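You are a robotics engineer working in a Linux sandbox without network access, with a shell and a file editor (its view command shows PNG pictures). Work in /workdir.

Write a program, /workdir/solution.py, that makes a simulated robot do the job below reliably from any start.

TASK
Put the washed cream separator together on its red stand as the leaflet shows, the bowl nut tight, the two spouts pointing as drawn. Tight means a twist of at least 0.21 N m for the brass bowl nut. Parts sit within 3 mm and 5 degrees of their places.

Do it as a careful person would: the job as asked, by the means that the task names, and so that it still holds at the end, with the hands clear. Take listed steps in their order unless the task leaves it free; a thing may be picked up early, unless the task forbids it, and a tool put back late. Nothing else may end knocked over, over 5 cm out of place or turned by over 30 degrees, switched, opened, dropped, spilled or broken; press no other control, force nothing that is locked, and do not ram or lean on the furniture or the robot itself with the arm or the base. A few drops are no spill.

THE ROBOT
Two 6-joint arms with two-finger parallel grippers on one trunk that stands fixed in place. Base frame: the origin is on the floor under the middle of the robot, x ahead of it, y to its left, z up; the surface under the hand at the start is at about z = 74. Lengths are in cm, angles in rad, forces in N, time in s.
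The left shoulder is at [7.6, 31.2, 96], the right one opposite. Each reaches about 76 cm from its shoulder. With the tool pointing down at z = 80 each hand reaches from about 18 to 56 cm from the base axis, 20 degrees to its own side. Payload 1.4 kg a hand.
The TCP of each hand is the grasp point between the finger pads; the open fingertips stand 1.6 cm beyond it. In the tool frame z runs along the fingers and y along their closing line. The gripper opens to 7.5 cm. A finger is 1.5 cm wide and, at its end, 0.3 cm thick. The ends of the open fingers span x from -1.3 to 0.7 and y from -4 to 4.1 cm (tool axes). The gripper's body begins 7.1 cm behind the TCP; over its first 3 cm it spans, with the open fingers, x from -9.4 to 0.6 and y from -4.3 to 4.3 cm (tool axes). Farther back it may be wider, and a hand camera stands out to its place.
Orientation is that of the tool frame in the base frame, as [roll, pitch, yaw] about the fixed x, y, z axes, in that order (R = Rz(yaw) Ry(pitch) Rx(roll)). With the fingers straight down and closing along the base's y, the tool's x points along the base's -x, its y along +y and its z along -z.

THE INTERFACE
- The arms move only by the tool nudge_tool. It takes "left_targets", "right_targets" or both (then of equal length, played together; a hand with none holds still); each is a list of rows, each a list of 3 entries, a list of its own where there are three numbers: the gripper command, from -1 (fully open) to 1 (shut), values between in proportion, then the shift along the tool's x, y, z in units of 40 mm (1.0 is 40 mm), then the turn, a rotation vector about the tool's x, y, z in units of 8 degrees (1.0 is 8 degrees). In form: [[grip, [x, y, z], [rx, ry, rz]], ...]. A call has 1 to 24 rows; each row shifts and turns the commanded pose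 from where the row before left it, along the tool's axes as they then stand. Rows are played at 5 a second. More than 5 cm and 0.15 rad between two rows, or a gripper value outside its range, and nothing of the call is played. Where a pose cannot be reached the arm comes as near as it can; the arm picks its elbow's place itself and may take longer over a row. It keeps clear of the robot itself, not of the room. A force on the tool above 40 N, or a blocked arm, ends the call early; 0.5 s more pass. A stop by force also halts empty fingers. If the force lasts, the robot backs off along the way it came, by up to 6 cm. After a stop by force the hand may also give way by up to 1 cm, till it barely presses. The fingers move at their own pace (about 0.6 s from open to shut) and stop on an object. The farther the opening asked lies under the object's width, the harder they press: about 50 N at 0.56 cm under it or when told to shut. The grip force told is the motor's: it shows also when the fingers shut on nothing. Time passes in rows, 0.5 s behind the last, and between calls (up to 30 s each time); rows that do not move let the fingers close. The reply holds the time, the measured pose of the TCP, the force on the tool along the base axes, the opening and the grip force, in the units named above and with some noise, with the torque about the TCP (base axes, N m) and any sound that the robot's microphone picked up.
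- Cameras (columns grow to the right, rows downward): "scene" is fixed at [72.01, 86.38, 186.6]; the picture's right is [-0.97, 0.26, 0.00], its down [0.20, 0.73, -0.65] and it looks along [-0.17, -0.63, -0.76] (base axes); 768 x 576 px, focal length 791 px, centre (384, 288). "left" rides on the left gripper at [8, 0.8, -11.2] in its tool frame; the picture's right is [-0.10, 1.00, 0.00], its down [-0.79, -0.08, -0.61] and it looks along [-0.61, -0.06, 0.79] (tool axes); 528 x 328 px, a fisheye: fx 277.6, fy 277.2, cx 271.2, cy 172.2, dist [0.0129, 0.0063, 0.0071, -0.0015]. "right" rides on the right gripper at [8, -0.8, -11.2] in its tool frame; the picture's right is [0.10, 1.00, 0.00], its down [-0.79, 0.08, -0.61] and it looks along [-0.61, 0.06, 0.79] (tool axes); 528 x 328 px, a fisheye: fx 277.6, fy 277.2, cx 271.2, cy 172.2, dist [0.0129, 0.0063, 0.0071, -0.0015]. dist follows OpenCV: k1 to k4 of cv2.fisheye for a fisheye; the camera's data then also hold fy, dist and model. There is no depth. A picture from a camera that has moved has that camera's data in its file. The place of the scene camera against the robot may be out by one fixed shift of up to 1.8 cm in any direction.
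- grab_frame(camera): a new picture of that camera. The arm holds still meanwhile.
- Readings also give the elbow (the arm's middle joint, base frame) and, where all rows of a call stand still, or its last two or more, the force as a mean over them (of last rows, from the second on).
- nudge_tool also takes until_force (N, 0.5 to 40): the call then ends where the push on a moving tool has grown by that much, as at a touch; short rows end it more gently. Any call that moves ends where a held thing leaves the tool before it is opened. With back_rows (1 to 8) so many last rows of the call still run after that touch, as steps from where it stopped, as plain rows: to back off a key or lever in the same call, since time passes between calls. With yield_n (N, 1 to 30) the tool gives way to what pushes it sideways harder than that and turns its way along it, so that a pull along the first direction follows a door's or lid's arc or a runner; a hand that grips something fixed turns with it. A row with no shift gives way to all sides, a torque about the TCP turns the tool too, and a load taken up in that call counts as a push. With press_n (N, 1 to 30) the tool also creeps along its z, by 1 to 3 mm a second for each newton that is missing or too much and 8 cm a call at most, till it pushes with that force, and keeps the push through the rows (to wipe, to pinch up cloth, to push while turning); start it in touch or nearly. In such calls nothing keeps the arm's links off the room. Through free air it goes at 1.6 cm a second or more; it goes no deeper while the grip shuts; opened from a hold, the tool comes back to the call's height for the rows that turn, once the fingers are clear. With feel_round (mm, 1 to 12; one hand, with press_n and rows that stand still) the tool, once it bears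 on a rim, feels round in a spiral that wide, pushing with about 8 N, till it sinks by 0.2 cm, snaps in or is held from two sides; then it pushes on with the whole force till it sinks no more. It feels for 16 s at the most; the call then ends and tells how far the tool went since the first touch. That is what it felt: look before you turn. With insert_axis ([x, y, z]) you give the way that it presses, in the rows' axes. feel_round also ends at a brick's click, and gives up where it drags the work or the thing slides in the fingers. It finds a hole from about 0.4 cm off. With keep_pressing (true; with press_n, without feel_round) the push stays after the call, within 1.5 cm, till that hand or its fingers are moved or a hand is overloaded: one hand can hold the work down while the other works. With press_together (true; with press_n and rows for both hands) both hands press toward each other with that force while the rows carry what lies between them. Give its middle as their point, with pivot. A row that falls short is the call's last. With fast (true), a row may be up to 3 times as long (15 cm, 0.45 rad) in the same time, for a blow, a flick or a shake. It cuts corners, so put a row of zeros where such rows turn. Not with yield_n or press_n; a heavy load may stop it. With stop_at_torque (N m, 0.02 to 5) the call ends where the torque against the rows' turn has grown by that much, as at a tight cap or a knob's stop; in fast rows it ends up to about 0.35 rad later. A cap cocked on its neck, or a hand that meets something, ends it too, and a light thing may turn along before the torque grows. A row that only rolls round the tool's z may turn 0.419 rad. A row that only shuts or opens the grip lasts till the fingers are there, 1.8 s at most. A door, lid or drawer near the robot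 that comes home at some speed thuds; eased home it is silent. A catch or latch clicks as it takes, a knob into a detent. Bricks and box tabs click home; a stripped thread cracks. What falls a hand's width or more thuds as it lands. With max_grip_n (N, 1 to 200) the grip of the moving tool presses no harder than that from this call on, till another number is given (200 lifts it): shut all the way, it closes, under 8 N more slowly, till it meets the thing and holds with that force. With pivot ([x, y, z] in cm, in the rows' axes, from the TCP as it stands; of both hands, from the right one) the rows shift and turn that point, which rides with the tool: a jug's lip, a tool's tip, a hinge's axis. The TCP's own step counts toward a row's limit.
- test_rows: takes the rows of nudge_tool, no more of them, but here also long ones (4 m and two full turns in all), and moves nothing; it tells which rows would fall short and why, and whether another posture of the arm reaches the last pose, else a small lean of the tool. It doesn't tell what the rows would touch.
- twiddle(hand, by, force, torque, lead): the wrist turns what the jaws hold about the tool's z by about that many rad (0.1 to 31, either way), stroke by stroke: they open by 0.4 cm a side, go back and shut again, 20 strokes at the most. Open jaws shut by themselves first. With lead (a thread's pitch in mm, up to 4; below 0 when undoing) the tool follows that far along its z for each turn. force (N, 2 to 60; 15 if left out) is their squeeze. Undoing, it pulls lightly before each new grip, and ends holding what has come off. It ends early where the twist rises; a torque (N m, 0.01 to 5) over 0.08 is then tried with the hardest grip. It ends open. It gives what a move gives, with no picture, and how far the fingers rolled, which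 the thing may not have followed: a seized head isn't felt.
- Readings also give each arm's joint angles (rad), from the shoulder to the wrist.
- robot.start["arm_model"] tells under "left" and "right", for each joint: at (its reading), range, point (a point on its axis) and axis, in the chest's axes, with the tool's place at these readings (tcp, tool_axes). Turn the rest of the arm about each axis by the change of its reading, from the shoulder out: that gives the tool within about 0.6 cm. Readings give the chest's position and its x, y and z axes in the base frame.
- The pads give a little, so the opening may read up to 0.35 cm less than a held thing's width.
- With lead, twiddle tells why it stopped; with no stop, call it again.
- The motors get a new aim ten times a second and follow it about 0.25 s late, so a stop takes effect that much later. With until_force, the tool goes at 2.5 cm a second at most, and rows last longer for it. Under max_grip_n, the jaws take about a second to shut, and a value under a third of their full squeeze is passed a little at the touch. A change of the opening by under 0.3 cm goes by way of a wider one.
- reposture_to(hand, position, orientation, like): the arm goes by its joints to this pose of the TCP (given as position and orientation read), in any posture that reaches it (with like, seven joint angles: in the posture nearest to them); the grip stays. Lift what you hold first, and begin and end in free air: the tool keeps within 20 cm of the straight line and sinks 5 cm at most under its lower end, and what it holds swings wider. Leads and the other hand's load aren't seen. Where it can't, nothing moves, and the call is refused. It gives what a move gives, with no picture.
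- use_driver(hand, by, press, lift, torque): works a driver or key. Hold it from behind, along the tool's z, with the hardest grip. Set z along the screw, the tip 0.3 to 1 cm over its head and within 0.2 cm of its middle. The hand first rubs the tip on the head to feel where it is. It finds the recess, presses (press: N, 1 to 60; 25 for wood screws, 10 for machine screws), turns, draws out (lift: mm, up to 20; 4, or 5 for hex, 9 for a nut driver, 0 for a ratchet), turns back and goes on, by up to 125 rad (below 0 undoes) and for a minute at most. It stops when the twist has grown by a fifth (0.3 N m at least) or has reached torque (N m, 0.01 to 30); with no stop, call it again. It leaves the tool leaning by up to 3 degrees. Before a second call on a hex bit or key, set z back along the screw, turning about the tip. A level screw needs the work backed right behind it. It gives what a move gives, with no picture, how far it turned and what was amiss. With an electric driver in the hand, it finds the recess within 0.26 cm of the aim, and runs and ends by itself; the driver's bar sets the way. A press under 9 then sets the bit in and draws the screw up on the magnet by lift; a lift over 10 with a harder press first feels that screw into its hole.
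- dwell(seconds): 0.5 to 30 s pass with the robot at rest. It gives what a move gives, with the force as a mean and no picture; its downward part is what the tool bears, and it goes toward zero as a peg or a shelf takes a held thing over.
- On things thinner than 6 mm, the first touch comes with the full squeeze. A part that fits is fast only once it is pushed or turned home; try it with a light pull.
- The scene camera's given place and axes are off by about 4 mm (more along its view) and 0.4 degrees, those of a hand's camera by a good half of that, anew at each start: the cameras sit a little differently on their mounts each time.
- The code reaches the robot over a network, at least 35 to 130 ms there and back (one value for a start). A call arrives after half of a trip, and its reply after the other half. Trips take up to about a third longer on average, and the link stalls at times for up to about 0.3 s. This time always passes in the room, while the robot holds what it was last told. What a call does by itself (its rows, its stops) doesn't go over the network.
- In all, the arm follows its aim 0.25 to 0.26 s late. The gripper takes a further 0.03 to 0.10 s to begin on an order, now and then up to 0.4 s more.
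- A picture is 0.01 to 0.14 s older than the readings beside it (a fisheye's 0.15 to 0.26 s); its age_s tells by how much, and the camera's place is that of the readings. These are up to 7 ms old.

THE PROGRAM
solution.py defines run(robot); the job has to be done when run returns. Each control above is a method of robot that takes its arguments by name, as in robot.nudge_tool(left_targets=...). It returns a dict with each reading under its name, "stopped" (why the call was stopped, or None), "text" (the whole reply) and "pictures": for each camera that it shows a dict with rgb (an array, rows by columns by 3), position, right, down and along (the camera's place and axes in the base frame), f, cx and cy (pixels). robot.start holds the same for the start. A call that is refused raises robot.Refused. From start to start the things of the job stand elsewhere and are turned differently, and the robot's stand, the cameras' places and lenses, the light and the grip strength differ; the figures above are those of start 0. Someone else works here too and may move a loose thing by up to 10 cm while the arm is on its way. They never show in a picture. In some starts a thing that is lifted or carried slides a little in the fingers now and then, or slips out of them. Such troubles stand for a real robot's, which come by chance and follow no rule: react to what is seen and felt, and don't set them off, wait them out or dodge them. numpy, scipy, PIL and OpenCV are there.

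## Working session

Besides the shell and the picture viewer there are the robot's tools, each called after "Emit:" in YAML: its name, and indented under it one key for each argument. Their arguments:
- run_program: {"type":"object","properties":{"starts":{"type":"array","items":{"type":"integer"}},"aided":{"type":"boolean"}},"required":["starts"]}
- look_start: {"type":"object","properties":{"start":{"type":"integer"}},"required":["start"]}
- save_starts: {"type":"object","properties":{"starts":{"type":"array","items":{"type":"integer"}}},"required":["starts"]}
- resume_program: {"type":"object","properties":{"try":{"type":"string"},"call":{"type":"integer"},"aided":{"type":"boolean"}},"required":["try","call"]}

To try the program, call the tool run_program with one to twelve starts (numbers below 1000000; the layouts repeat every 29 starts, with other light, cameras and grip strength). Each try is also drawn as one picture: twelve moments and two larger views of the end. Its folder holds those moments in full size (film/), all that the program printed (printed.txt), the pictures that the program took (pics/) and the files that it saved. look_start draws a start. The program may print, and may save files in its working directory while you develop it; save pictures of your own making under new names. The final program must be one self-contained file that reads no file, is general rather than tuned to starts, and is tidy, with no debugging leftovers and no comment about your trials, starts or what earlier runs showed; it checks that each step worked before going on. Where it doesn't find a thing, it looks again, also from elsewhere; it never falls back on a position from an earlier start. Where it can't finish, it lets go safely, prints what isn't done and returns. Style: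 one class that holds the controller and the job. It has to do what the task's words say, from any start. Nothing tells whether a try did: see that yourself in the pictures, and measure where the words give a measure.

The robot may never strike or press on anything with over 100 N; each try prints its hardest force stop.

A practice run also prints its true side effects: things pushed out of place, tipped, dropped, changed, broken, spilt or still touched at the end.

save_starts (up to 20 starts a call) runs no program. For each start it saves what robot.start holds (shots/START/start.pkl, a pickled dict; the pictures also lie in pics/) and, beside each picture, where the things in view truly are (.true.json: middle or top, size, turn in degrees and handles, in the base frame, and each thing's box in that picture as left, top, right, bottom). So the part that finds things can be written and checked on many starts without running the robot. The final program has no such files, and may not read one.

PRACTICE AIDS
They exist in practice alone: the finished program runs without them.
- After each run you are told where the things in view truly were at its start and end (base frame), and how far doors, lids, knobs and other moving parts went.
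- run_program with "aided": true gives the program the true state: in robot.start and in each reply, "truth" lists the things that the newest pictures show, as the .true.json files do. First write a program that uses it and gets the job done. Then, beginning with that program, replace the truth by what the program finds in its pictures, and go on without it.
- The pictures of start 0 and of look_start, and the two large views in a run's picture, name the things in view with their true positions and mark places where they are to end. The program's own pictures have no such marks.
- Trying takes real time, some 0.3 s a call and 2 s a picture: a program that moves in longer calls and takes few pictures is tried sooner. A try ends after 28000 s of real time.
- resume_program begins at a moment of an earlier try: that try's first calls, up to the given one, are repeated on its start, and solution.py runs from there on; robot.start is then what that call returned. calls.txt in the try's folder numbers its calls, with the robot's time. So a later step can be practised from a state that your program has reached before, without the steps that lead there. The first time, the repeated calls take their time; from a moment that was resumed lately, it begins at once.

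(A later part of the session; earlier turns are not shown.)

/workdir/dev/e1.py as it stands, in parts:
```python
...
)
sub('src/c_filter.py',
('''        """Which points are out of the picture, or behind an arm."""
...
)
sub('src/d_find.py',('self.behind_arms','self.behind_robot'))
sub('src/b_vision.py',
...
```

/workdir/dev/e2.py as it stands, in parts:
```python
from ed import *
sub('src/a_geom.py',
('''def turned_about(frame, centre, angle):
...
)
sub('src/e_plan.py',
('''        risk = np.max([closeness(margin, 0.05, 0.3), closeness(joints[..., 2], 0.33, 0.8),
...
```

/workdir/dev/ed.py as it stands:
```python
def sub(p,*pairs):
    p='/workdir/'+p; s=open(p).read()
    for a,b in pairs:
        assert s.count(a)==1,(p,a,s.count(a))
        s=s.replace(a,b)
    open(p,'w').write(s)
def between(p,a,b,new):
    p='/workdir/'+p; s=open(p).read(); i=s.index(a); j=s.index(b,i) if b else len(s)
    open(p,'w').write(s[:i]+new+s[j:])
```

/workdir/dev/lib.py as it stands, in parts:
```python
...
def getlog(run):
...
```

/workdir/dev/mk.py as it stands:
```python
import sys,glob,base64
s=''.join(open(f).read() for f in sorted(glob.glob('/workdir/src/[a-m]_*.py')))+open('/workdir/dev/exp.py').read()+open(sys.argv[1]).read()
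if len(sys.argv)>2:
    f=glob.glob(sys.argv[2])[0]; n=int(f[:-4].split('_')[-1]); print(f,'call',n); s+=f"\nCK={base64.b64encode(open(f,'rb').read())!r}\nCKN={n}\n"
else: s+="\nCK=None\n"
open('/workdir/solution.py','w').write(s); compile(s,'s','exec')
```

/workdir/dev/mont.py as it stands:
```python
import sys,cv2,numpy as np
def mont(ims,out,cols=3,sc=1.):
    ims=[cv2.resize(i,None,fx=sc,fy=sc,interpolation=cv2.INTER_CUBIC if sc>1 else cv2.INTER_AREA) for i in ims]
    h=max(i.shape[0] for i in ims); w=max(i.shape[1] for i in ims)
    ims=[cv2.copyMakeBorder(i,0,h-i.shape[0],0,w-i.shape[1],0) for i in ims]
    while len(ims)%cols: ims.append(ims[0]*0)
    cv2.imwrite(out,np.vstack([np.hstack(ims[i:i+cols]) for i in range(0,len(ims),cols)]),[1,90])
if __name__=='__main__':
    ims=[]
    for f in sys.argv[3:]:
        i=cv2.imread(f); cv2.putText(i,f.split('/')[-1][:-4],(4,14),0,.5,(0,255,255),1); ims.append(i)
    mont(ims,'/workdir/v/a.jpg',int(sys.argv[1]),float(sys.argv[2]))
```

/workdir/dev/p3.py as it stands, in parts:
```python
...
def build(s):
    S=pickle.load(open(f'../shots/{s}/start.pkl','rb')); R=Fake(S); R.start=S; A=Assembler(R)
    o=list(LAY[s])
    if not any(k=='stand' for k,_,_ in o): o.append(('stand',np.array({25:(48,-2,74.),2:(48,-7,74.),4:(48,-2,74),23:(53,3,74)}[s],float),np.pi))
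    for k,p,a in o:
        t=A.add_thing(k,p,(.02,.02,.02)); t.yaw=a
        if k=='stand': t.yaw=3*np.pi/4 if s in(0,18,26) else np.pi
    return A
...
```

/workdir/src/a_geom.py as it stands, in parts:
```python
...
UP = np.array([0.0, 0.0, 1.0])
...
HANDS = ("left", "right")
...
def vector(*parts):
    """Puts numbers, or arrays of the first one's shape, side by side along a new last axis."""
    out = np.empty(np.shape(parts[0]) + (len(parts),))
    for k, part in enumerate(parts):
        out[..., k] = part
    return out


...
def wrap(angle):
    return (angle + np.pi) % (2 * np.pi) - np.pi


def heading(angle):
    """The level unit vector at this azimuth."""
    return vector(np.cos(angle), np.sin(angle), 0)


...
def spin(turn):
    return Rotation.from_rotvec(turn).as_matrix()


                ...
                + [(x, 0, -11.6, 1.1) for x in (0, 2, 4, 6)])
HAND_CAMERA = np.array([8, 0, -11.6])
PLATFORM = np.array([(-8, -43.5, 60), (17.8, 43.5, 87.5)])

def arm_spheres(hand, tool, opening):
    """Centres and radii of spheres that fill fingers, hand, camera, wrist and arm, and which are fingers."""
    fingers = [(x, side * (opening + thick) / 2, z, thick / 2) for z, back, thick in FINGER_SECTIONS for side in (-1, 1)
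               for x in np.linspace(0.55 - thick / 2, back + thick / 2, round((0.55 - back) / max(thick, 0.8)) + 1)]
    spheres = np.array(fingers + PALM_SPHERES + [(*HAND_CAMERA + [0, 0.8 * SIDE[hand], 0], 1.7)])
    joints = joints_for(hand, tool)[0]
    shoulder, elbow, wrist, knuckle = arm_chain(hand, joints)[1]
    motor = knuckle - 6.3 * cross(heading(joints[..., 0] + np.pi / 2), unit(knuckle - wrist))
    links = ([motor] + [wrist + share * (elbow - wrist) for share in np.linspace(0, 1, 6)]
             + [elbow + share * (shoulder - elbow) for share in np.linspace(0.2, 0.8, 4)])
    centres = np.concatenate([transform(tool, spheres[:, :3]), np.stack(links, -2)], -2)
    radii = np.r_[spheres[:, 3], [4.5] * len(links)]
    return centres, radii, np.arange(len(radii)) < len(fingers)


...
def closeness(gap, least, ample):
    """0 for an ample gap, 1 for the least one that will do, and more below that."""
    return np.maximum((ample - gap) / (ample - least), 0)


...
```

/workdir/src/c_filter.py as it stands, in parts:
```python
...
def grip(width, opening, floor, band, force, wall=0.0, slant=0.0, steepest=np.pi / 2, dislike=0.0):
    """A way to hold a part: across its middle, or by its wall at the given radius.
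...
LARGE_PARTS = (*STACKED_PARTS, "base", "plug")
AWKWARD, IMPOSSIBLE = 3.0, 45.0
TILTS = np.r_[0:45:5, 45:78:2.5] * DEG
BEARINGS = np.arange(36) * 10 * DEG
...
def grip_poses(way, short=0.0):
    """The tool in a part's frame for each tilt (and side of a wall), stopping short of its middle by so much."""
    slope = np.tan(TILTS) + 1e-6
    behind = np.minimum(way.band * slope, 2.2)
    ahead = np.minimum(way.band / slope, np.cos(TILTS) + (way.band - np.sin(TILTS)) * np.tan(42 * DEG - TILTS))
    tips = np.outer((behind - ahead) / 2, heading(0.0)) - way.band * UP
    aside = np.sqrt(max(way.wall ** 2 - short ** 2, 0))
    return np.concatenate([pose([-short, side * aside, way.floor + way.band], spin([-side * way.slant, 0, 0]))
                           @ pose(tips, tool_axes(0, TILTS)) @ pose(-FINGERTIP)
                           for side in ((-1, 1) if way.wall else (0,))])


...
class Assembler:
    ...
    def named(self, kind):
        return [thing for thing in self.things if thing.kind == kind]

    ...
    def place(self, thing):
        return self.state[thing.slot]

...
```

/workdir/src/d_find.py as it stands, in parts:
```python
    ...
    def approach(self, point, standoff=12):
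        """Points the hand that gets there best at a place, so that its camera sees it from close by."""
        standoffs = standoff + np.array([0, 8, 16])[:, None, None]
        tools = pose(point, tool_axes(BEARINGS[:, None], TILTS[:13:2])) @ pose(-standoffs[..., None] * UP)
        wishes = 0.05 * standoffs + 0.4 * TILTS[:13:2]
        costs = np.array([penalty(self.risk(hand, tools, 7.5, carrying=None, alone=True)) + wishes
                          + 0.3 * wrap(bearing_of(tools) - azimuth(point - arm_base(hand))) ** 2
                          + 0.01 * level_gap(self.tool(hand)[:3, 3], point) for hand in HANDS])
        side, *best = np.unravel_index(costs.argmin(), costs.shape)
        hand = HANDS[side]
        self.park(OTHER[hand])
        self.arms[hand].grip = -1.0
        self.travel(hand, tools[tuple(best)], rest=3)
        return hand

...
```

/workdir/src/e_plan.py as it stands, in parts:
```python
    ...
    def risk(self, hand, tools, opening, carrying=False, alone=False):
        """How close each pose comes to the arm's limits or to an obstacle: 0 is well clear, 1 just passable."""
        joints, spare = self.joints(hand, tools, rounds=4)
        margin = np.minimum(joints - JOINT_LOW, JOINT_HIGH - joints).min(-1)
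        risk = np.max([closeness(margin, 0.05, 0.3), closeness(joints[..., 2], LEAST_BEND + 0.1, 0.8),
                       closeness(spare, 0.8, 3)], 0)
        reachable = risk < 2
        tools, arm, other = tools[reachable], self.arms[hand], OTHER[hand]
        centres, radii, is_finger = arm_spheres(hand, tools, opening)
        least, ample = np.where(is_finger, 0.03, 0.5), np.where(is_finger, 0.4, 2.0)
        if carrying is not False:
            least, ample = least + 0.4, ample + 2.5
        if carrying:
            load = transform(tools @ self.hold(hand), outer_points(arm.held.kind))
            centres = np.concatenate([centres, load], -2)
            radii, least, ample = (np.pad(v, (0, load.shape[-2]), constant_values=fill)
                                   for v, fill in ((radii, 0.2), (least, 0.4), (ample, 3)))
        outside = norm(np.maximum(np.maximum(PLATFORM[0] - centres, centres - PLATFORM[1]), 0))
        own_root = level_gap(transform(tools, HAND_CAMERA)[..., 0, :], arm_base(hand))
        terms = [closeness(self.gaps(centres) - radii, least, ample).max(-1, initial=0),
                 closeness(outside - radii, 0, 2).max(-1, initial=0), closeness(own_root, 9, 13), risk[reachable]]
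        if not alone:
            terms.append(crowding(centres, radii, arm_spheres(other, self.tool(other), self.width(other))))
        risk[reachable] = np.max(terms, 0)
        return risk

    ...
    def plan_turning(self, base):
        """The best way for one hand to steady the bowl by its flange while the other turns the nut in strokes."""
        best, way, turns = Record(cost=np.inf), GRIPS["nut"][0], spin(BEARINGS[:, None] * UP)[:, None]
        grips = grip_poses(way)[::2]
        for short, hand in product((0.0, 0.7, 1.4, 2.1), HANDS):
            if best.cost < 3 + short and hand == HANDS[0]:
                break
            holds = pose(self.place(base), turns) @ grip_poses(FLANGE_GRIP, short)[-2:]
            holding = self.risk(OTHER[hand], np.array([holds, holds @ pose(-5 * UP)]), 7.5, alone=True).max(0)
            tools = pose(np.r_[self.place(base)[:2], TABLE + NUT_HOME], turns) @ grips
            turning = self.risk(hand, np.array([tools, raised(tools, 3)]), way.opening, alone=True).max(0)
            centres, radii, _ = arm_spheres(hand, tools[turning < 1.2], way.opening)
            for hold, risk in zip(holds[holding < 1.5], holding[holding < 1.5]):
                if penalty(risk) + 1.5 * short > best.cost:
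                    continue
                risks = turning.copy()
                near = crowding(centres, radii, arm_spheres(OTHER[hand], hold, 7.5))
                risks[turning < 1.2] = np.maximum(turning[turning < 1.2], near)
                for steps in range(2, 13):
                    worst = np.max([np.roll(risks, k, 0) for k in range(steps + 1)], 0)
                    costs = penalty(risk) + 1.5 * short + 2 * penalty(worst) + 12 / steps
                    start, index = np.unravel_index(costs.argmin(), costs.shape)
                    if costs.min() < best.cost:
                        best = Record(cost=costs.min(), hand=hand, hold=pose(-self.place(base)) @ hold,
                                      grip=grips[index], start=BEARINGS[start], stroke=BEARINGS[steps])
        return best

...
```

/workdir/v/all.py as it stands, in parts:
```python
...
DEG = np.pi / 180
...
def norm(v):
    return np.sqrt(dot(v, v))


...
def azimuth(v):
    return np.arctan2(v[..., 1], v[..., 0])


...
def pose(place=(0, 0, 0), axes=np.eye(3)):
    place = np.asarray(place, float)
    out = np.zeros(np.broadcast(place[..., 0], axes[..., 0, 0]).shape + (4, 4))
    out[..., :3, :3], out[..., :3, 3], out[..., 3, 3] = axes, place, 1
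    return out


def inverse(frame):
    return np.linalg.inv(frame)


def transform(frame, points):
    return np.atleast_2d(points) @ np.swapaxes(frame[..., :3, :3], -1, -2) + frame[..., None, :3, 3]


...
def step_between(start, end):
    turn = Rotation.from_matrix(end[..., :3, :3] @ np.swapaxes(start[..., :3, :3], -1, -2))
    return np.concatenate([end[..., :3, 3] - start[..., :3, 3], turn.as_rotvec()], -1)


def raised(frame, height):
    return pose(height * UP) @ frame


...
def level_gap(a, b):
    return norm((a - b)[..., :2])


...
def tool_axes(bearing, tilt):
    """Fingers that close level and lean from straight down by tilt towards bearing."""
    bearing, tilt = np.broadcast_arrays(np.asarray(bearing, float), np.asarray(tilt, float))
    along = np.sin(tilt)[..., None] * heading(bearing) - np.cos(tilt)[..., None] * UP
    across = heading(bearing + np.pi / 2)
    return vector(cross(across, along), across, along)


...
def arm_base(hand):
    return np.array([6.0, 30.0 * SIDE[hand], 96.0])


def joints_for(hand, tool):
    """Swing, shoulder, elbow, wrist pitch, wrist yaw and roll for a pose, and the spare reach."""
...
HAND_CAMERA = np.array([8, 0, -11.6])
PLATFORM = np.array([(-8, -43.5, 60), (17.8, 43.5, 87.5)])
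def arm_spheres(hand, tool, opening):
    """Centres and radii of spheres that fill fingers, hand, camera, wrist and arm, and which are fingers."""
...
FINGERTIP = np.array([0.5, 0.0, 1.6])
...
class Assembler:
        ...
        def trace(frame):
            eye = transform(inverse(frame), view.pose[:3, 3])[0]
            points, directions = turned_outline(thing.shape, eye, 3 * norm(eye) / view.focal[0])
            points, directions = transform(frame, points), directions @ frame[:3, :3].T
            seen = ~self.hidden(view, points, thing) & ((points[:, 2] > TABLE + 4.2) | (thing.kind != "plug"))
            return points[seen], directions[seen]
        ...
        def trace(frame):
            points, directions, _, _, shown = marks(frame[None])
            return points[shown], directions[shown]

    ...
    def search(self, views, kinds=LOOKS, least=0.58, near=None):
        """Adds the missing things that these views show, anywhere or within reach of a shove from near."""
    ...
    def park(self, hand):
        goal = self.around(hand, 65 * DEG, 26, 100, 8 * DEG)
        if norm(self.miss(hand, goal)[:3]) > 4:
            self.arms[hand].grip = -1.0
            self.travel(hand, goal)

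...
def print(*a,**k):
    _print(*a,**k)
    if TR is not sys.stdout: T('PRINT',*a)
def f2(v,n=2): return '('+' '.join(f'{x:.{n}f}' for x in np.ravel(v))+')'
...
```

```bash
cd /workdir/runs; awk '/STEP holder/{p=1} p' 028_start26/trace.txt | grep -v "^END" | cut -c1-330 | head -24; grep -n "RELAY\|PLAN holder" 028_start26/trace.txt | head -4
```

```text
STEP holder t 172
PLAN holder right cost 3.49 tilt 0 askew -36 floor 2.1 (-0.5 -0.0 3.7) 0.2s
71 LOOK scene ok 18 lost [] None - ring(39.87 -35.48 82.60) TRUE(-0.17 0.18 0.00) tilt0
RELAY holder 10 cost 3.4 (49 -47 74) 6s
PICK holder lift 2.50
    route risk 1.30 legs 1 top 94 0.5s
72   r travel (20.2 -28.3 82.2) miss (-0.03 0.11 -3.12) (0.2 0.0 -0.1) F(0 -1 1) Tz0.01/0.01 w4.51 g0.1 right hand out of reach, approached as far as the arm can: row 17 (row 17: the arm would meet the robot's body; short by 1.4 cm and 0.0 rad)
    route risk 0.95 legs 2 top 85 0.5s
73   r travel (20.2 -28.3 82.2) miss (-0.02 0.10 -2.82) (0.3 0.0 -0.2) F(0 0 1) Tz0.01/0.04 w4.51 g0.0 right hand out of reach, approached as far as the arm can: row 2 (row 2: the arm would meet the robot's body; short by 1.3 cm and 0.0 rad)
    route risk 0.95 legs 2 top 85 0.3s
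74   r travel (20.2 -28.3 82.2) miss (0.00 0.01 -2.47) (-0.1 0.0 0.1) F(1 -0 1) Tz0.07/-0.01 w4.51 g0.2 right hand out of reach, approached as far as the arm can: row 2 (row 2: the arm would meet the robot's body; short by 1.1 cm and 0.0 rad)
PRINT Trying again: the right arm stopped on its way.
PLAN holder right cost 3.92 tilt 0 askew -36 floor 2.1 (-0.5 -0.0 3.7) 0.5s
75 LOOK scene ok 17 lost [] True 0.35 holder(20.61 -28.52 74.03) TRUE(-0.21 0.22 -0.03) tilt0
RELAY holder 10 cost 3.9 (49 -47 74) 7s
PICK holder lift 2.50
    route risk 0.94 legs 2 top 85 0.1s
76   r travel (20.2 -28.3 82.2) miss (-0.00 -0.04 -2.29) (-0.1 0.0 0.1) F(0 -1 1) Tz0.04/0.04 w4.51 g0.0 right hand out of reach, approached as far as the arm can: row 2 (row 2: the arm would meet the robot's body; short by 1.1 cm and 0.0 rad)
    route risk 0.94 legs 2 top 85 0.5s
77   r travel (20.2 -28.3 82.2) miss (0.01 -0.04 -2.30) (-0.1 0.0 -0.1) F(0 -1 -1) Tz-0.01/0.04 w4.51 g0.0 right hand out of reach, approached as far as the arm can: row 2 (row 2: the arm would meet the robot's body; short by 1.1 cm and 0.0 rad)
    route risk 0.94 legs 2 top 85 0.2s
78   r travel (20.2 -28.3 82.2) miss (0.01 -0.04 -2.30) (-0.1 0.0 -0.1) F(-1 -1 0) Tz0.04/0.02 w4.51 g0.1 right hand out of reach, approached as far as the arm can: row 2 (row 2: the arm would meet the robot's body; short by 1.1 cm and 0.0 rad)
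PRINT Trying again: the right arm stopped on its way.
PLAN holder right cost 4.37 tilt 0 askew -36 floor 2.1 (-0.5 -0.0 3.7) 0.3s
33:PLAN holder right cost 4.63 tilt 0 askew -36 floor 2.1 (-0.5 -0.0 3.7) 1.4s
35:RELAY holder 10 cost 4.5 (44 -47 74) 28s
115:PLAN holder right cost 3.49 tilt 0 askew -36 floor 2.1 (-0.5 -0.0 3.7) 0.2s
117:RELAY holder 10 cost 3.4 (49 -47 74) 6s
```

```bash
cd /workdir/runs; grep -n "RELAY\|PLAN float" 028_start13/trace.txt | head; awk '/STEP float/{p=1} p' 028_start13/trace.txt | grep -v "^END" | cut -c1-260 | head -44
```

```text
46:PLAN float right cost 23.06 tilt 60 askew 4 floor 0.8 (-0.8 -0.0 2.1) 0.8s
48:RELAY float 10 cost 25.6 (37 -10 74) 26s
814:PLAN float right cost 24.75 tilt 68 askew 24 floor 0.8 (-0.6 -0.0 1.9) 0.2s
816:RELAY float 10 cost 26.6 (46 -17 74) 8s
826:PLAN float left cost 24.32 tilt 60 askew -27 floor 0.8 (-0.8 -0.0 2.1) 0.2s
828:RELAY float 10 cost 24.8 (46 -17 74) 11s
835:PLAN float left cost 24.54 tilt 52 askew 3 floor 0.8 (-0.8 -0.0 2.2) 0.3s
837:RELAY float 10 cost 24.8 (50 -10 74) 7s
842:PLAN float left cost 24.79 tilt 60 askew -27 floor 0.8 (-0.8 -0.0 2.1) 0.8s
844:RELAY float 10 cost 25.2 (40 -23 74) 8s
STEP float t 1240
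PLAN float right cost 24.75 tilt 68 askew 24 floor 0.8 (-0.6 -0.0 1.9) 0.2s
660 LOOK scene ok 6 lost [] True 0.61 chamber(58.45 8.59 90.39) TRUE(-0.45 -0.59 0.01) tilt0
RELAY float 10 cost 26.6 (46 -17 74) 8s
PICK float lift 2.50
    route risk 1.71 legs 1 top 102 2.6s
662   r travel (71.1 1.8 79.2) miss (1.27 -0.02 0.77) (-0.2 -1.9 -0.6) F(1 0 5) Tz0.0/0.05 w6.59 g0.1 
663 LOOK right ok 2 lost [] True 0.43 float(71.80 2.12 74.01) TRUE(0.20 -0.12 -0.01) tilt0
    route risk 2.12 legs 1 top 79 2.2s
664   r travel (71.2 1.5 79.1) miss (2.26 0.43 1.46) (-0.2 -4.1 0.2) F(-4 -3 21) Tz-0.06/0.04 w6.59 g0.1 
665 LOOK right ok 1 lost ['float0.09'] False 0.09 float(71.68 2.03 74.01) TRUE(0.32 -0.03 -0.01) tilt0
666 LOOK scene ok 7 lost [] True 0.68 float(71.68 2.03 74.01) TRUE(0.32 -0.03 -0.01) tilt0
PRINT Trying again: the float is not where it was.
PLAN float left cost 24.32 tilt 60 askew -27 floor 0.8 (-0.8 -0.0 2.1) 0.2s
667 LOOK scene ok 7 lost [] None - float(71.68 2.04 74.01) TRUE(0.32 -0.04 -0.01) tilt0
RELAY float 10 cost 24.8 (46 -17 74) 11s
PICK float lift 2.50
    route risk 2.08 legs 1 top 100 2.5s
670   r travel (17.0 -53.6 100.0) miss (-0.21 0.29 0.97) (-1.3 0.8 -0.1) F(-2 2 -2) Tz-0.03/0.03 w7.46 g0.0 
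    route risk 2.07 legs 1 top 103 3.1s
673   l travel (70.8 2.7 79.2) miss (-4.91 -0.63 -13.52) (9.2 22.2 -4.1) F(-5 3 8) Tz-0.18/0.0 w6.6 g0.0 stopped in row 12 (left hand): the force on the tool passed its limit at 42 N (the readings are from after the stop); the commanded pose is now the me
PRINT Trying again: the left arm stopped on its way.
PLAN float left cost 24.54 tilt 52 askew 3 floor 0.8 (-0.8 -0.0 2.2) 0.3s
674 LOOK scene ok 3 lost ['chamber0.12', 'white spout0.23'] None - float(71.71 2.03 74.00) TRUE(0.29 -0.03 0.00) tilt0
RELAY float 10 cost 24.8 (50 -10 74) 7s
PICK float lift 2.50
    route risk 2.15 legs 1 top 110 2.9s
676   l travel (70.4 2.6 79.3) miss (3.29 6.65 -6.41) (21.6 -6.2 -1.8) F(-10 3 10) Tz0.19/0.02 w6.6 g0.1 stopped in row 24 (left hand): the force on the tool passed its limit at 44 N (the readings are from after the stop); the commanded pose is now the me
PRINT Trying again: the left arm stopped on its way.
PLAN float left cost 24.79 tilt 60 askew -27 floor 0.8 (-0.8 -0.0 2.1) 0.8s
677 LOOK scene ok 7 lost [] True 0.71 float(71.70 2.04 74.00) TRUE(0.30 -0.04 0.00) tilt0
RELAY float 10 cost 25.2 (40 -23 74) 8s
PICK float lift 2.50
    route risk 2.07 legs 1 top 90 2.2s
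678   l travel (70.8 2.8 79.2) miss (6.01 9.28 -8.67) (18.7 -20.0 -9.7) F(-13 0 5) Tz0.77/0.0 w6.6 g0.0 stopped in row 11 (left hand): the force on the tool passed its limit at 45 N (the readings are from after the stop); the commanded pose is now the me
PRINT Trying again: the left arm stopped on its way.
PLAN float left cost 24.96 tilt 52 askew 3 floor 0.8 (-0.8 -0.0 2.2) 0.5s
679 LOOK scene ok 6 lost ['yellow spout0.64'] True 0.71 float(71.69 2.05 74.00) TRUE(0.31 -0.05 0.00) tilt0
RELAY float 10 cost 25.2 (40 -23 74) 10s
PICK float lift 2.50
    route risk 2.15 legs 1 top 111 2.8s
681   l travel (70.4 2.6 79.3) miss (0.76 5.71 -7.04) (20.6 0.8 -3.1) F(-5 -0 6) Tz0.35/0.01 w6.6 g0.0 stopped in row 21 (left hand): the force on the tool passed its limit at 45 N (the readings are from after the stop); the commanded pose is now the me
PRINT Trying again: the left arm stopped on its way.
PLAN float left cost 25.33 tilt 60 askew -27 floor 0.8 (-0.8 -0.0 2.1) 0.2s
```

```bash
cd /workdir/runs; grep -l "would meet" */trace.txt | head -20; grep -h -o "would meet [a-z' ]*" */trace.txt | sort | uniq -c; cd ../dev; cat > g5.py <<'E'
from lib import *
import re
for d in sorted(glob.glob('../runs/02[3-8]_start*')):
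    if 'would meet' not in open(d+'/trace.txt').read(): continue
    run=os.path.basename(d); L=getlog(run); last=None
    for i,(n,k,r,_) in enumerate(L):
        if 'would meet' in r.get('text',''):
            h='left' if 'left_targets' in k else 'right'
            F=pose(r[h+'_position'],Rotation.from_euler('xyz',r[h+'_orientation']).as_matrix()); c=transform(F,HAND_CAMERA)[0]; q=joints_for(h,F)[0]
            if last is None or norm(c-last)>.5: print(run,i,h,'tcp',f2(F[:3,3],1),'cam',f2(c,1),'root %.1f'%level_gap(c,arm_base(h)),f2(q),re.findall(r'would meet[^)]*',r['text'])[0][:60])
            last=c
E
python g5.py
```

```text
028_start26/trace.txt
     27 would meet the robot's body
028_start26 72 right tcp (19.8 -28.4 85.3) cam (12.6 -24.8 96.9) root 8.4 (-0.02 -0.25 2.32 1.06 -0.00 0.44) would meet the robot's body; short by 1.4 cm and 0.0 rad
```

View /workdir/runs/028_start26/film.png

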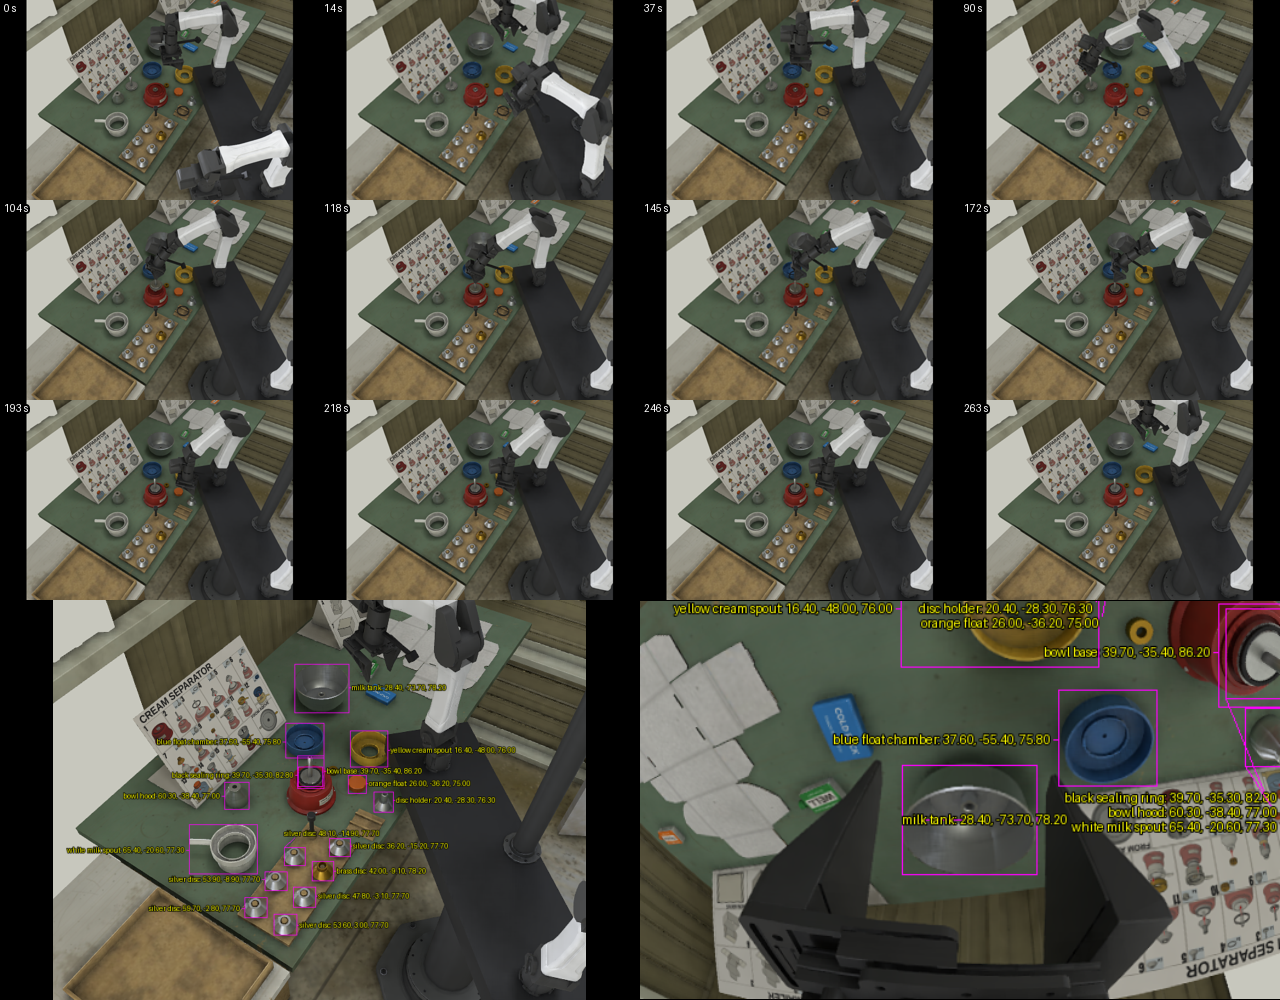

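```bash
cd /workdir/dev; cat > k6.py <<'E'
def job(A):
    import re
    A.park('left'); out=[]; h='right'; cur=A.arms[h].aim
    for x,y,tilt,ask in product((14,17,20,23,26),(-52,-44,-36,-30,-22,-12,0),(-25,0,20),(0,-45,45,80)):
        p=np.array([x,y,99.]); F=pose(p,tool_axes(azimuth(p-arm_base(h))+ask*DEG,tilt*DEG))
        if level_gap(p,arm_base(h))<11: continue
        poses=[cur,F]+[raised(F,-k) for k in range(1,24)]
        rows=[]
        for a,b in zip(poses,poses[1:]):
            r=step_between(np.eye(4),inverse(a)@b); rows.append([-1,(r[:3]/4).tolist(),(r[3:]/(8*DEG)).tolist()])
        try: t=A.robot.r.test_rows(right_targets=rows)['text']
        except A.robot.Refused as e: t='REF '+str(e)
        out.append((x,y,tilt,ask,F,t))
    pickle.dump(out,open('probe.pkl','wb')); print(len(out)); print(out[100][5][:600])
E
python mk.py k6.py
```

```text
(no output)
```

Emit:
run_program:
  starts: [26]
  aided: true

```text
start 26: the program ran to its end; ended at 56 s after 397 calls; force stops 0; side effects: none; picture: runs/029_start26/film.png
truly, at the start (base frame, cm): bowl base middle [51.7, -46.8, 78.4], turned -5.0 degrees; black sealing ring middle [27.1, -22.3, 75.6], turned -131.0 degrees; disc holder middle [20.4, -28.3, 76.3], turned -143.0 degrees; silver disc middle [53.6, 3.0, 77.7], turned -134.0 degrees; silver disc middle [47.8, -3.1, 77.7], turned -134.0 degrees; silver disc middle [36.2, -15.2, 77.7], turned -134.0 degrees; silver disc middle [59.7, -2.8, 77.7], turned -134.0 degrees; silver disc middle [53.9, -8.9, 77.7], turned -134.0 degrees; silver disc middle [48.1, -14.9, 77.7], turned -134.0 degrees; brass disc middle [42.0, -9.1, 78.2], turned -134.0 degrees; bowl hood middle [60.3, -38.4, 77.0], turned -134.0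 degrees; white milk spout middle [65.4, -20.6, 77.3], turned -20.0 degrees; yellow cream spout middle [16.4, -48.0, 76.0], turned -172.0 degrees; blue float chamber middle [37.6, -55.4, 75.8], turned -21.0 degrees; orange float middle [26.0, -36.2, 75.0], turned -38.0 degrees; milk tank middle [28.4, -73.7, 78.2], turned -134.0 degrees
truly, at the end (base frame, cm): bowl base middle [51.7, -46.8, 78.4], turned -5.0 degrees; black sealing ring middle [27.1, -22.3, 75.6], turned -131.0 degrees; disc holder middle [20.4, -28.3, 76.3], turned -143.0 degrees; silver disc middle [53.6, 3.0, 77.7], turned -134.0 degrees; silver disc middle [47.8, -3.1, 77.7], turned -134.0 degrees; silver disc middle [36.2, -15.2, 77.7], turned -134.0 degrees; silver disc middle [59.7, -2.8, 77.7], turned -134.0 degrees; silver disc middle [53.9, -8.9, 77.7], turned -134.0 degrees; silver disc middle [48.1, -14.9, 77.7], turned -134.0 degrees; brass disc middle [42.0, -9.1, 78.2], turned -134.0 degrees; bowl hood middle [60.3, -38.4, 77.0], turned -134.0 degrees; white milk spout middle [65.4, -20.6, 77.3], turned -20.0 degrees; yellow cream spout middle [16.4, -48.0, 76.0], turned -172.0 degrees; blue float chamber middle [37.6, -55.4, 75.8], turned -21.0 degrees; orange float middle [26.0, -36.2, 75.0], turned -38.0 degrees; milk tank middle [28.4, -73.7, 78.2], turned -134.0 degrees
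396
right hand would fall short: row 7, 8, 9, 10, 11, 12, 13, 14, 15, 16, 17, 18, 19, 20, 21, 22, 23, 24 (row 7: the arm would meet the robot's body; short by 1.3 cm and 0.0 rad; no clear posture reaches the last pose from here; it does with the tool turned by [0.0, 0.262, 0.0] rad about the base axes)
calls 1 real 103 cpu 4 MB 98
```

```bash
cd /workdir/dev; cat > g6.py <<'E'
from lib import *
import re
P=pickle.load(open('../runs/029_start26/probe.pkl','rb'))
for x,y,tilt,ask,F,t in P:
    m=re.search(r"row (\d+): ([^;]*); short by ([\d.]+)",t)
    if not m: 
        continue
    k=int(m[1])
    if k==1 or 'body' not in m[2]: continue
    G=raised(F,-(k-1)+float(m[3])-.5); c=transform(G,HAND_CAMERA+[0,-.8,0])[0]
    C,R,fin=arm_spheres('right',G,7.5); o=norm(np.maximum(np.maximum(PLATFORM[0]-C,C-PLATFORM[1]),0))-R; j=o.argmin()
    print(x,y,tilt,ask,'z%.1f'%G[2,3],m[3],'cam',f2(c,1),'root %.1f'%level_gap(c,arm_base('right')),'plat %.1f'%o[j],f2(transform(inverse(G),C[j]),0))
print(Counter(re.sub(r'[\d.]+','',(re.search(r"row \d+: ([^;]*)",t) or [0,'ok'])[1]) for *_,t in P))
E
python g6.py | awk 'NR%2==1' | head -120
```

```text
14 -52 20 0 z78.9 0.4 cam (9.3 -41.5 87.1) root 12.0 plat -1.7 (8 -1 -12)
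14 -44 0 0 z87.4 0.9 cam (9.3 -37.5 99.0) root 8.2 plat -0.2 (0 4 1)
14 -44 0 45 z87.1 0.6 cam (6.1 -42.7 98.7) root 12.7 plat -0.3 (0 4 -0)
14 -44 20 0 z94.7 1.2 cam (7.6 -34.4 102.9) root 4.7 plat 5.6 (0 4 1)
14 -44 20 45 z87.2 0.7 cam (2.7 -41.7 95.4) root 12.2 plat -0.3 (0 4 -0)
14 -22 0 0 z93.4 0.9 cam (8.9 -28.2 105.0) root 3.4 plat 4.3 (0 -4 1)
14 -22 0 45 z88.8 1.3 cam (14.8 -30.0 100.4) root 8.8 plat -0.1 (0 4 1)
14 -22 20 0 z96.8 1.3 cam (6.4 -30.7 105.0) root 0.8 plat 7.6 (11 -0 -7)
14 -22 20 45 z93.1 0.6 cam (14.8 -33.5 101.3) root 9.5 plat 4.0 (0 4 1)
14 -12 0 0 z87.1 0.6 cam (11.5 -19.6 98.7) root 11.7 plat -0.3 (0 -4 -0)
14 -12 0 45 z87.1 0.6 cam (17.6 -19.2 98.7) root 15.9 plat -0.3 (-0 -4 -0)
14 -12 20 0 z90.1 0.6 cam (10.1 -22.8 98.3) root 8.3 plat 1.0 (0 -4 1)
14 -12 20 45 z87.3 0.8 cam (18.9 -22.4 95.5) root 14.9 plat -0.3 (0 4 -0)
14 0 -25 80 z87.3 0.8 cam (16.5 -0.3 101.2) root 31.5 plat -0.4 (-3 -4 -1)
14 0 0 -45 z87.1 0.6 cam (7.5 -4.7 98.7) root 25.3 plat -0.3 (0 -4 -0)
14 0 0 80 z87.1 0.6 cam (21.6 -2.6 98.7) root 31.5 plat -0.3 (0 -4 -0)
14 0 20 -45 z87.3 0.8 cam (4.5 -6.4 95.5) root 23.6 plat -0.3 (0 -4 -0)
14 0 20 80 z87.3 0.8 cam (24.8 -4.1 95.5) root 32.0 plat -0.3 (0 -4 -0)
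17 -44 -25 80 z87.3 0.8 cam (15.3 -45.8 101.2) root 18.3 plat -0.4 (-3 4 -1)
17 -44 0 80 z87.1 0.6 cam (10.3 -48.5 98.7) root 19.0 plat -0.3 (0 4 -0)
17 -44 20 -45 z86.6 1.1 cam (17.6 -32.5 94.8) root 11.8 plat -0.3 (0 -4 -0)
17 -44 20 80 z87.2 0.7 cam (7.3 -50.1 95.4) root 20.2 plat -0.3 (0 4 -0)
17 -36 0 -45 z87.1 0.6 cam (14.0 -28.6 98.7) root 8.1 plat -0.3 (0 -4 -0)
17 -36 0 80 z91.7 1.2 cam (12.6 -42.8 103.3) root 14.4 plat 2.6 (0 4 1)
17 -36 20 -45 z87.2 0.7 cam (13.0 -25.2 95.4) root 8.5 plat -0.3 (0 -4 -0)
17 -36 20 80 z93.2 0.7 cam (10.5 -45.5 101.4) root 16.1 plat 4.1 (0 4 1)
17 -30 0 -45 z87.1 0.6 cam (10.8 -24.9 98.7) root 7.0 plat -0.3 (0 -4 -0)
17 -30 0 80 z95.7 1.2 cam (16.4 -38.0 107.3) root 13.1 plat 6.6 (0 4 1)
17 -30 20 -45 z93.0 0.5 cam (8.3 -22.4 101.2) root 7.9 plat 3.9 (0 -4 1)
17 -22 0 0 z91.2 0.7 cam (11.0 -27.4 102.8) root 5.7 plat 2.1 (0 4 1)
17 -22 0 45 z87.1 0.6 cam (16.5 -30.0 98.7) root 10.5 plat -0.3 (0 4 -0)
17 -22 20 0 z95.9 0.4 cam (8.2 -29.4 104.1) root 2.3 plat 6.8 (0 4 1)
17 -22 20 45 z87.3 0.8 cam (16.0 -33.5 95.5) root 10.6 plat -0.3 (0 4 -0)
17 -12 -25 80 z87.4 0.9 cam (19.3 -13.0 101.3) root 21.6 plat -0.4 (-3 -4 -1)
17 -12 0 -45 z87.1 0.6 cam (9.4 -14.7 98.7) root 15.7 plat -0.3 (0 -4 -0)
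17 -12 0 80 z87.1 0.6 cam (23.5 -16.7 98.7) root 22.0 plat -0.3 (0 4 -0)
17 -12 20 -45 z87.3 0.8 cam (6.0 -15.5 95.5) root 14.5 plat -0.3 (0 -4 -0)
17 -12 20 80 z87.2 0.7 cam (26.1 -19.0 95.4) root 22.9 plat -0.3 (0 4 -0)
17 0 0 0 z87.1 0.6 cam (15.0 -7.8 98.7) root 24.0 plat -0.3 (0 4 -0)
17 0 0 45 z87.1 0.6 cam (21.1 -6.9 98.7) root 27.6 plat -0.3 (0 4 -0)
17 0 20 0 z87.2 0.7 cam (13.8 -11.1 95.4) root 20.5 plat -0.3 (0 4 -0)
17 0 20 45 z87.3 0.8 cam (22.6 -10.1 95.5) root 25.9 plat -0.3 (0 4 -0)
20 -52 20 0 z78.6 1.1 cam (13.2 -42.7 86.8) root 14.6 plat -1.7 (8 -1 -12)
20 -44 0 80 z81.8 1.3 cam (13.9 -49.2 93.4) root 20.8 plat -1.1 (-1 5 -6)
20 -44 20 -45 z85.4 0.9 cam (19.2 -32.5 93.6) root 13.4 plat -0.5 (-0 -4 -2)
20 -36 -25 80 z86.9 0.4 cam (19.4 -38.4 100.8) root 15.8 plat -0.4 (-1 4 -1)
20 -36 0 -45 z87.1 0.6 cam (16.3 -28.9 98.7) root 10.3 plat -0.3 (0 -4 -0)
20 -36 20 0 z95.1 0.6 cam (9.1 -32.2 103.3) root 3.8 plat 6.0 (0 -4 1)
20 -36 20 45 z82.2 0.7 cam (9.6 -41.0 90.4) root 11.6 plat -1.0 (-0 5 -4)
20 -30 0 0 z90.9 0.4 cam (12.0 -30.8 102.5) root 6.1 plat 2.5 (0 -4 1)
20 -30 0 45 z84.0 0.5 cam (14.9 -36.2 95.6) root 10.9 plat -0.8 (-0 5 -3)
20 -30 20 0 z95.6 1.1 cam (8.5 -30.8 103.8) root 2.6 plat 6.8 (0 -4 1)
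20 -30 20 45 z85.0 0.5 cam (12.4 -38.7 93.2) root 10.8 plat -0.6 (0 4 -2)
20 -22 -25 80 z87.2 0.7 cam (21.5 -23.9 101.1) root 16.7 plat -0.4 (-2 4 -1)
20 -22 0 45 z87.1 0.6 cam (18.7 -29.9 98.7) root 12.7 plat -0.3 (0 4 -0)
20 -22 20 0 z94.7 1.2 cam (10.4 -28.4 102.9) root 4.7 plat 5.6 (0 4 1)
20 -22 20 45 z87.2 0.7 cam (17.7 -33.3 95.4) root 12.2 plat -0.3 (0 4 -0)
20 -12 -25 80 z86.6 1.1 cam (22.2 -13.2 100.5) root 23.3 plat -0.6 (-3 4 -2)
20 -12 0 45 z87.1 0.6 cam (21.8 -19.8 98.7) root 18.8 plat -0.3 (0 4 -0)
20 -12 20 0 z85.7 1.2 cam (13.6 -21.6 93.9) root 11.3 plat -0.4 (0 4 -1)
20 -12 20 45 z87.2 0.7 cam (22.2 -23.3 95.4) root 17.5 plat -0.3 (0 4 -0)
20 0 -25 80 z86.2 0.7 cam (22.4 -0.7 100.1) root 33.6 plat -0.8 (-4 4 -3)
20 0 0 45 z87.1 0.6 cam (23.5 -7.2 98.7) root 28.7 plat -0.3 (0 4 -0)
20 0 20 0 z87.0 0.5 cam (15.9 -10.7 95.2) root 21.6 plat -0.3 (0 4 -0)
20 0 20 45 z87.1 0.6 cam (24.7 -10.5 95.3) root 27.0 plat -0.3 (0 4 -0)
23 -52 20 0 z78.7 1.2 cam (15.3 -43.4 86.9) root 16.3 plat -1.7 (8 -1 -12)
23 -36 20 0 z92.9 0.4 cam (11.9 -32.9 101.1) root 6.6 plat 5.4 (0 -4 1)
23 -36 20 45 z78.6 1.1 cam (13.0 -41.7 86.8) root 13.6 plat -1.7 (8 -1 -12)
23 -30 20 0 z94.1 0.6 cam (11.5 -30.8 102.3) root 5.6 plat 7.2 (0 -4 1)
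23 -30 20 45 z78.5 1.0 cam (15.4 -38.7 86.7) root 12.8 plat -1.7 (8 -1 -12)
23 -22 -25 80 z84.7 1.2 cam (24.4 -24.1 98.6) root 19.3 plat -1.4 (-6 5 -6)
23 -22 20 0 z91.7 1.2 cam (12.9 -27.6 99.9) root 7.3 plat 4.4 (0 4 1)
23 -22 20 45 z80.5 1.0 cam (19.9 -33.1 88.7) root 14.2 plat -1.4 (-1 5 -6)
23 -12 -25 80 z85.1 0.6 cam (25.0 -13.4 99.0) root 25.3 plat -1.4 (-8 5 -6)
23 -12 20 0 z78.6 1.1 cam (15.7 -20.9 86.8) root 13.3 plat -1.7 (8 -1 -12)
23 -12 20 80 z80.2 0.7 cam (30.5 -20.7 88.4) root 26.2 plat -1.4 (-5 5 -6)
23 0 0 45 z81.9 0.4 cam (25.9 -7.5 93.5) root 30.0 plat -1.0 (-3 5 -4)
23 0 20 0 z80.1 0.6 cam (18.0 -10.4 88.3) root 23.0 plat -1.2 (-1 5 -6)
23 0 20 45 z79.4 0.9 cam (26.8 -10.9 87.6) root 28.3 plat -1.4 (-5 5 -6)
26 -52 20 0 z77.5 1.0 cam (17.7 -44.0 85.7) root 18.3 plat -1.2 (8 -1 -12)
26 -36 20 0 z78.6 1.1 cam (14.8 -33.5 86.8) root 9.4 plat -1.7 (8 -1 -12)
26 -30 20 0 z89.4 0.9 cam (14.5 -30.8 97.6) root 8.6 plat 7.8 (0 -4 -1)
26 -30 20 45 z77.3 0.8 cam (18.4 -38.7 85.5) root 15.2 plat -1.1 (8 -1 -12)
26 -22 20 -45 z78.6 1.1 cam (15.1 -18.2 86.8) root 14.9 plat -1.7 (8 -1 -12)
26 -12 0 80 z80.4 0.9 cam (30.9 -18.4 92.0) root 27.5 plat -1.4 (-8 5 -6)
26 -12 20 -45 z78.6 1.1 cam (14.5 -12.2 86.8) root 19.7 plat -1.7 (8 -1 -12)
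26 0 20 -45 z78.6 1.1 cam (14.9 -3.0 86.8) root 28.4 plat -1.7 (8 -1 -12)
```

```bash
cd /workdir/dev; python - <<'E'
from ed import *
sub('src/e_plan.py',
("""        own_root = level_gap(transform(tools, HAND_CAMERA)[..., 0, :], arm_base(hand))
""","""        own_root = (level_gap(centres, arm_base(hand)) - radii)[..., radii < ARM_RADIUS]
"""),
("closeness(own_root, 9, 13), risk[reachable]]","closeness(own_root, 8.5, 12).max(-1, initial=0),\n                 risk[reachable]]"))
sub('src/a_geom.py',("[4.5] * len(links)","[ARM_RADIUS] * len(links)"),
("HAND_CAMERA = np.array([8, 0, -11.6])\n","HAND_CAMERA, ARM_RADIUS = np.array([8, 0, -11.6]), 4.5\n"))
sub('src/c_filter.py',
("TILTS = np.r_[0:45:5, 45:78:2.5] * DEG","TILTS = np.r_[-24, -12, 0:45:5, 45:78:2.5] * DEG"),
("AWKWARD, IMPOSSIBLE = 3.0, 45.0","AWKWARD, IMPOSSIBLE = 3.0, 15.0"),
("np.minimum(way.band / slope, np.cos","np.minimum(way.band / np.abs(slope), np.cos"),
("    tips = np.outer((behind - ahead) / 2, heading(0.0)) - way.band * UP\n","    tips = vector((behind - ahead) / 2, 0, np.maximum(-np.sin(TILTS), 0) - way.band)\n"))
sub('src/d_find.py',
("""        standoffs = standoff + np.array([0, 8, 16])[:, None, None]
        tools = pose(point, tool_axes(BEARINGS[:, None], TILTS[:13:2])) @ pose(-standoffs[..., None] * UP)
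        wishes = 0.05 * standoffs + 0.4 * TILTS[:13:2]
""","""        standoffs, tilts = standoff + np.array([0, 8, 16])[:, None, None], np.arange(-20, 56, 10) * DEG
        tools = pose(point, tool_axes(BEARINGS[:, None], tilts)) @ pose(-standoffs[..., None] * UP)
        wishes = 0.05 * standoffs + 0.4 * np.abs(tilts)
"""))
sub('src/e_plan.py',("grips = grip_poses(way)[::2]","grips = grip_poses(way)[2::2]"))
E
cat > p5.py <<'E'
from p3 import *
for s in (13,10,16,20):
    A=build(s); t=A.named('float')[0]; place=A.place(t)
    for floor,band in ((.85,.65),(1.3,.3),(2.05,.01)):
        way=grip(5.2,6.6 if floor<2 else 0,floor,band,15); o=f'{s} {floor}: '
        for short in (0,.7,1.4,2.1):
            best=(9,)
            for h in HANDS:
                tools=pose(place+np.array([0,2.5])[:,None,None,None]*UP,spin(BEARINGS[:,None]*UP)[:,None])@grip_poses(way,short)
                r=A.risk(h,tools,way.opening,alone=True).max(0); b,i=np.unravel_index(r.argmin(),r.shape)
                best=min(best,(round(r.min(),2),h[0],round(TILTS[i]/DEG),round(wrap(BEARINGS[b]-azimuth(place-arm_base(h)))/DEG)))
            o+=f' s{short} {best}'
        print(o.replace('np.float64',''))
E
python p5.py; python p3.py 26 0 18
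```

```text
13 0.85:  s0 ((1.83), 'r', 60, -6) s0.7 ((1.76), 'l', 58, -27) s1.4 ((1.48), 'r', 58, 4) s2.1 ((1.47), 'r', 55, 4)
13 1.3:  s0 ((1.76), 'l', 60, -27) s0.7 ((1.53), 'r', 60, -6) s1.4 ((1.33), 'r', 58, 4) s2.1 ((1.09), 'r', 58, 4)
13 2.05:  s0 ((1.47), 'r', 63, -6) s0.7 ((1.2), 'r', 60, 4) s1.4 ((1.03), 'r', 60, -6) s2.1 ((0.95), 'r', 58, -6)
10 0.85:  s0 ((1.39), 'l', 58, -18) s0.7 ((1.36), 'l', 55, -18) s1.4 ((0.98), 'l', 55, -18) s2.1 ((1.01), 'l', 52, -18)
10 1.3:  s0 ((1.22), 'l', 58, -18) s0.7 ((1.09), 'l', 58, -18) s1.4 ((0.91), 'l', 55, -18) s2.1 ((0.66), 'l', 55, -18)
10 2.05:  s0 ((1.03), 'l', 60, -18) s0.7 ((0.95), 'l', 58, -18) s1.4 ((0.95), 'l', 55, -18) s2.1 ((0.95), 'l', 58, -28)
16 0.85:  s0 ((1.06), 'r', 45, 14) s0.7 ((1.09), 'l', 52, -33) s1.4 ((1.0), 'l', 52, -33) s2.1 ((0.82), 'l', 50, -33)
16 1.3:  s0 ((1.0), 'r', 45, 14) s0.7 ((0.94), 'l', 52, -33) s1.4 ((0.75), 'l', 52, -33) s2.1 ((0.64), 'l', 52, -33)
16 2.05:  s0 ((0.81), 'l', 48, -3) s0.7 ((0.81), 'l', 48, -3) s1.4 ((0.81), 'l', 45, -3) s2.1 ((0.81), 'r', 45, 24)
20 0.85:  s0 ((1.08), 'r', 40, 50) s0.7 ((0.79), 'r', 40, 50) s1.4 ((0.68), 'r', 40, 50) s2.1 ((0.56), 'r', 40, 50)
20 1.3:  s0 ((0.87), 'l', 30, -11) s0.7 ((0.82), 'r', 40, 50) s1.4 ((0.65), 'r', 55, 40) s2.1 ((0.24), 'r', 48, 40)
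20 2.05:  s0 ((0.81), 'l', 45, -51) s0.7 ((0.81), 'l', 40, -51) s1.4 ((0.81), 'l', 40, -51) s2.1 ((0.81), 'l', 40, -51)
26: 
0: 
    white spout(77 3) left cost 7.2 tilt 72 short 0.0 askew -19 elbow 0.40 spare 1.0 pickrisk 0.95
18: 
    white spout(81 -36) right cost 5.5 tilt 70 short 0.0 askew 25 elbow 0.31 spare 0.6 pickrisk 1.16
```

```bash
cd /workdir/dev; cat > p6.py <<'E'
from p3 import *
for s in (13,10):
    A=build(s); t=A.named('float')[0]; place=A.place(t).copy()
    print([(x.kind,f2(A.place(x)[:2],0)) for x in A.things if level_gap(A.place(x),place)<25])
    for roll in (-90,-60,-45,-30,-15,0,15,30,45,60,90):
      o=f'{s} roll {roll}: '
      for short in (0,.7):
        best=(9,)
        tilts=np.arange(45,76,2.5)*DEG; bs=np.arange(72)*5*DEG
        for h in HANDS:
            ax=tool_axes(bs[:,None],tilts)@spin(roll*DEG*UP)
            tip=place+2.4*UP-short*heading(bs)[:,None]
            tools=pose(tip,ax)@pose(-FINGERTIP)
            T3=np.array([tools,raised(tools,2.5),pose(-4*heading(bs)[:,None])@tools])
            r=A.risk(h,T3,0,alone=True).max(0); b,i=np.unravel_index(r.argmin(),r.shape)
            best=min(best,(round(r.min(),2),h[0],round(tilts[i]/DEG),round(wrap(bs[b]-azimuth(place-arm_base(h)))/DEG)))
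        o+=f' s{short} {best}'
      print(o.replace('np.float64',''))
E
python p6.py
```

```text
[('stand', '(58 8)'), ('base', '(74 12)'), ('hood', '(63 21)'), ('chamber', '(66 -9)'), ('float', '(72 2)'), ('nut', '(52 -7)')]
13 roll -90:  s0 ((1.18), 'r', 52, 29) s0.7 ((1.18), 'r', 50, 29)
13 roll -60:  s0 ((1.1), 'r', 58, 24) s0.7 ((1.03), 'r', 58, 24)
13 roll -45:  s0 ((1.31), 'r', 60, 4) s0.7 ((1.02), 'r', 58, 9)
13 roll -30:  s0 ((1.53), 'r', 63, 9) s0.7 ((1.32), 'r', 58, 9)
13 roll -15:  s0 ((1.36), 'r', 63, -6) s0.7 ((1.28), 'r', 60, -6)
13 roll 0:  s0 ((1.24), 'r', 63, -1) s0.7 ((1.18), 'r', 60, 4)
13 roll 15:  s0 ((1.21), 'r', 63, -11) s0.7 ((1.08), 'r', 60, -6)
13 roll 30:  s0 ((1.03), 'r', 63, -1) s0.7 ((0.89), 'r', 63, -6)
13 roll 45:  s0 ((1.12), 'r', 63, 4) s0.7 ((0.98), 'r', 63, 4)
13 roll 60:  s0 ((1.37), 'r', 60, 4) s0.7 ((1.12), 'r', 63, 9)
13 roll 90:  s0 ((1.08), 'r', 52, -6) s0.7 ((0.92), 'r', 50, -11)
[('stand', '(53 8)'), ('holder', '(63 5)'), ('hood', '(68 24)'), ('chamber', '(58 -7)'), ('float', '(72 4)')]
10 roll -90:  s0 ((0.94), 'l', 50, -3) s0.7 ((0.74), 'l', 50, -8)
10 roll -60:  s0 ((1.04), 'r', 60, 18) s0.7 ((0.8), 'r', 60, 18)
10 roll -45:  s0 ((1.07), 'r', 63, 18) s0.7 ((0.89), 'r', 63, 23)
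10 roll -30:  s0 ((1.36), 'r', 68, 28) s0.7 ((1.23), 'r', 65, 23)
10 roll -15:  s0 ((1.21), 'l', 63, -23) s0.7 ((1.04), 'l', 60, -23)
10 roll 0:  s0 ((0.8), 'l', 60, -18) s0.7 ((0.8), 'l', 60, -23)
10 roll 15:  s0 ((0.76), 'l', 60, -23) s0.7 ((0.71), 'l', 60, -23)
10 roll 30:  s0 ((0.57), 'l', 63, -28) s0.7 ((0.47), 'l', 60, -28)
10 roll 45:  s0 ((0.69), 'l', 58, -28) s0.7 ((0.73), 'l', 55, -28)
10 roll 60:  s0 ((0.96), 'l', 52, -33) s0.7 ((1.01), 'l', 50, -33)
10 roll 90:  s0 ((1.24), 'r', 52, -17) s0.7 ((1.02), 'r', 52, -7)
```

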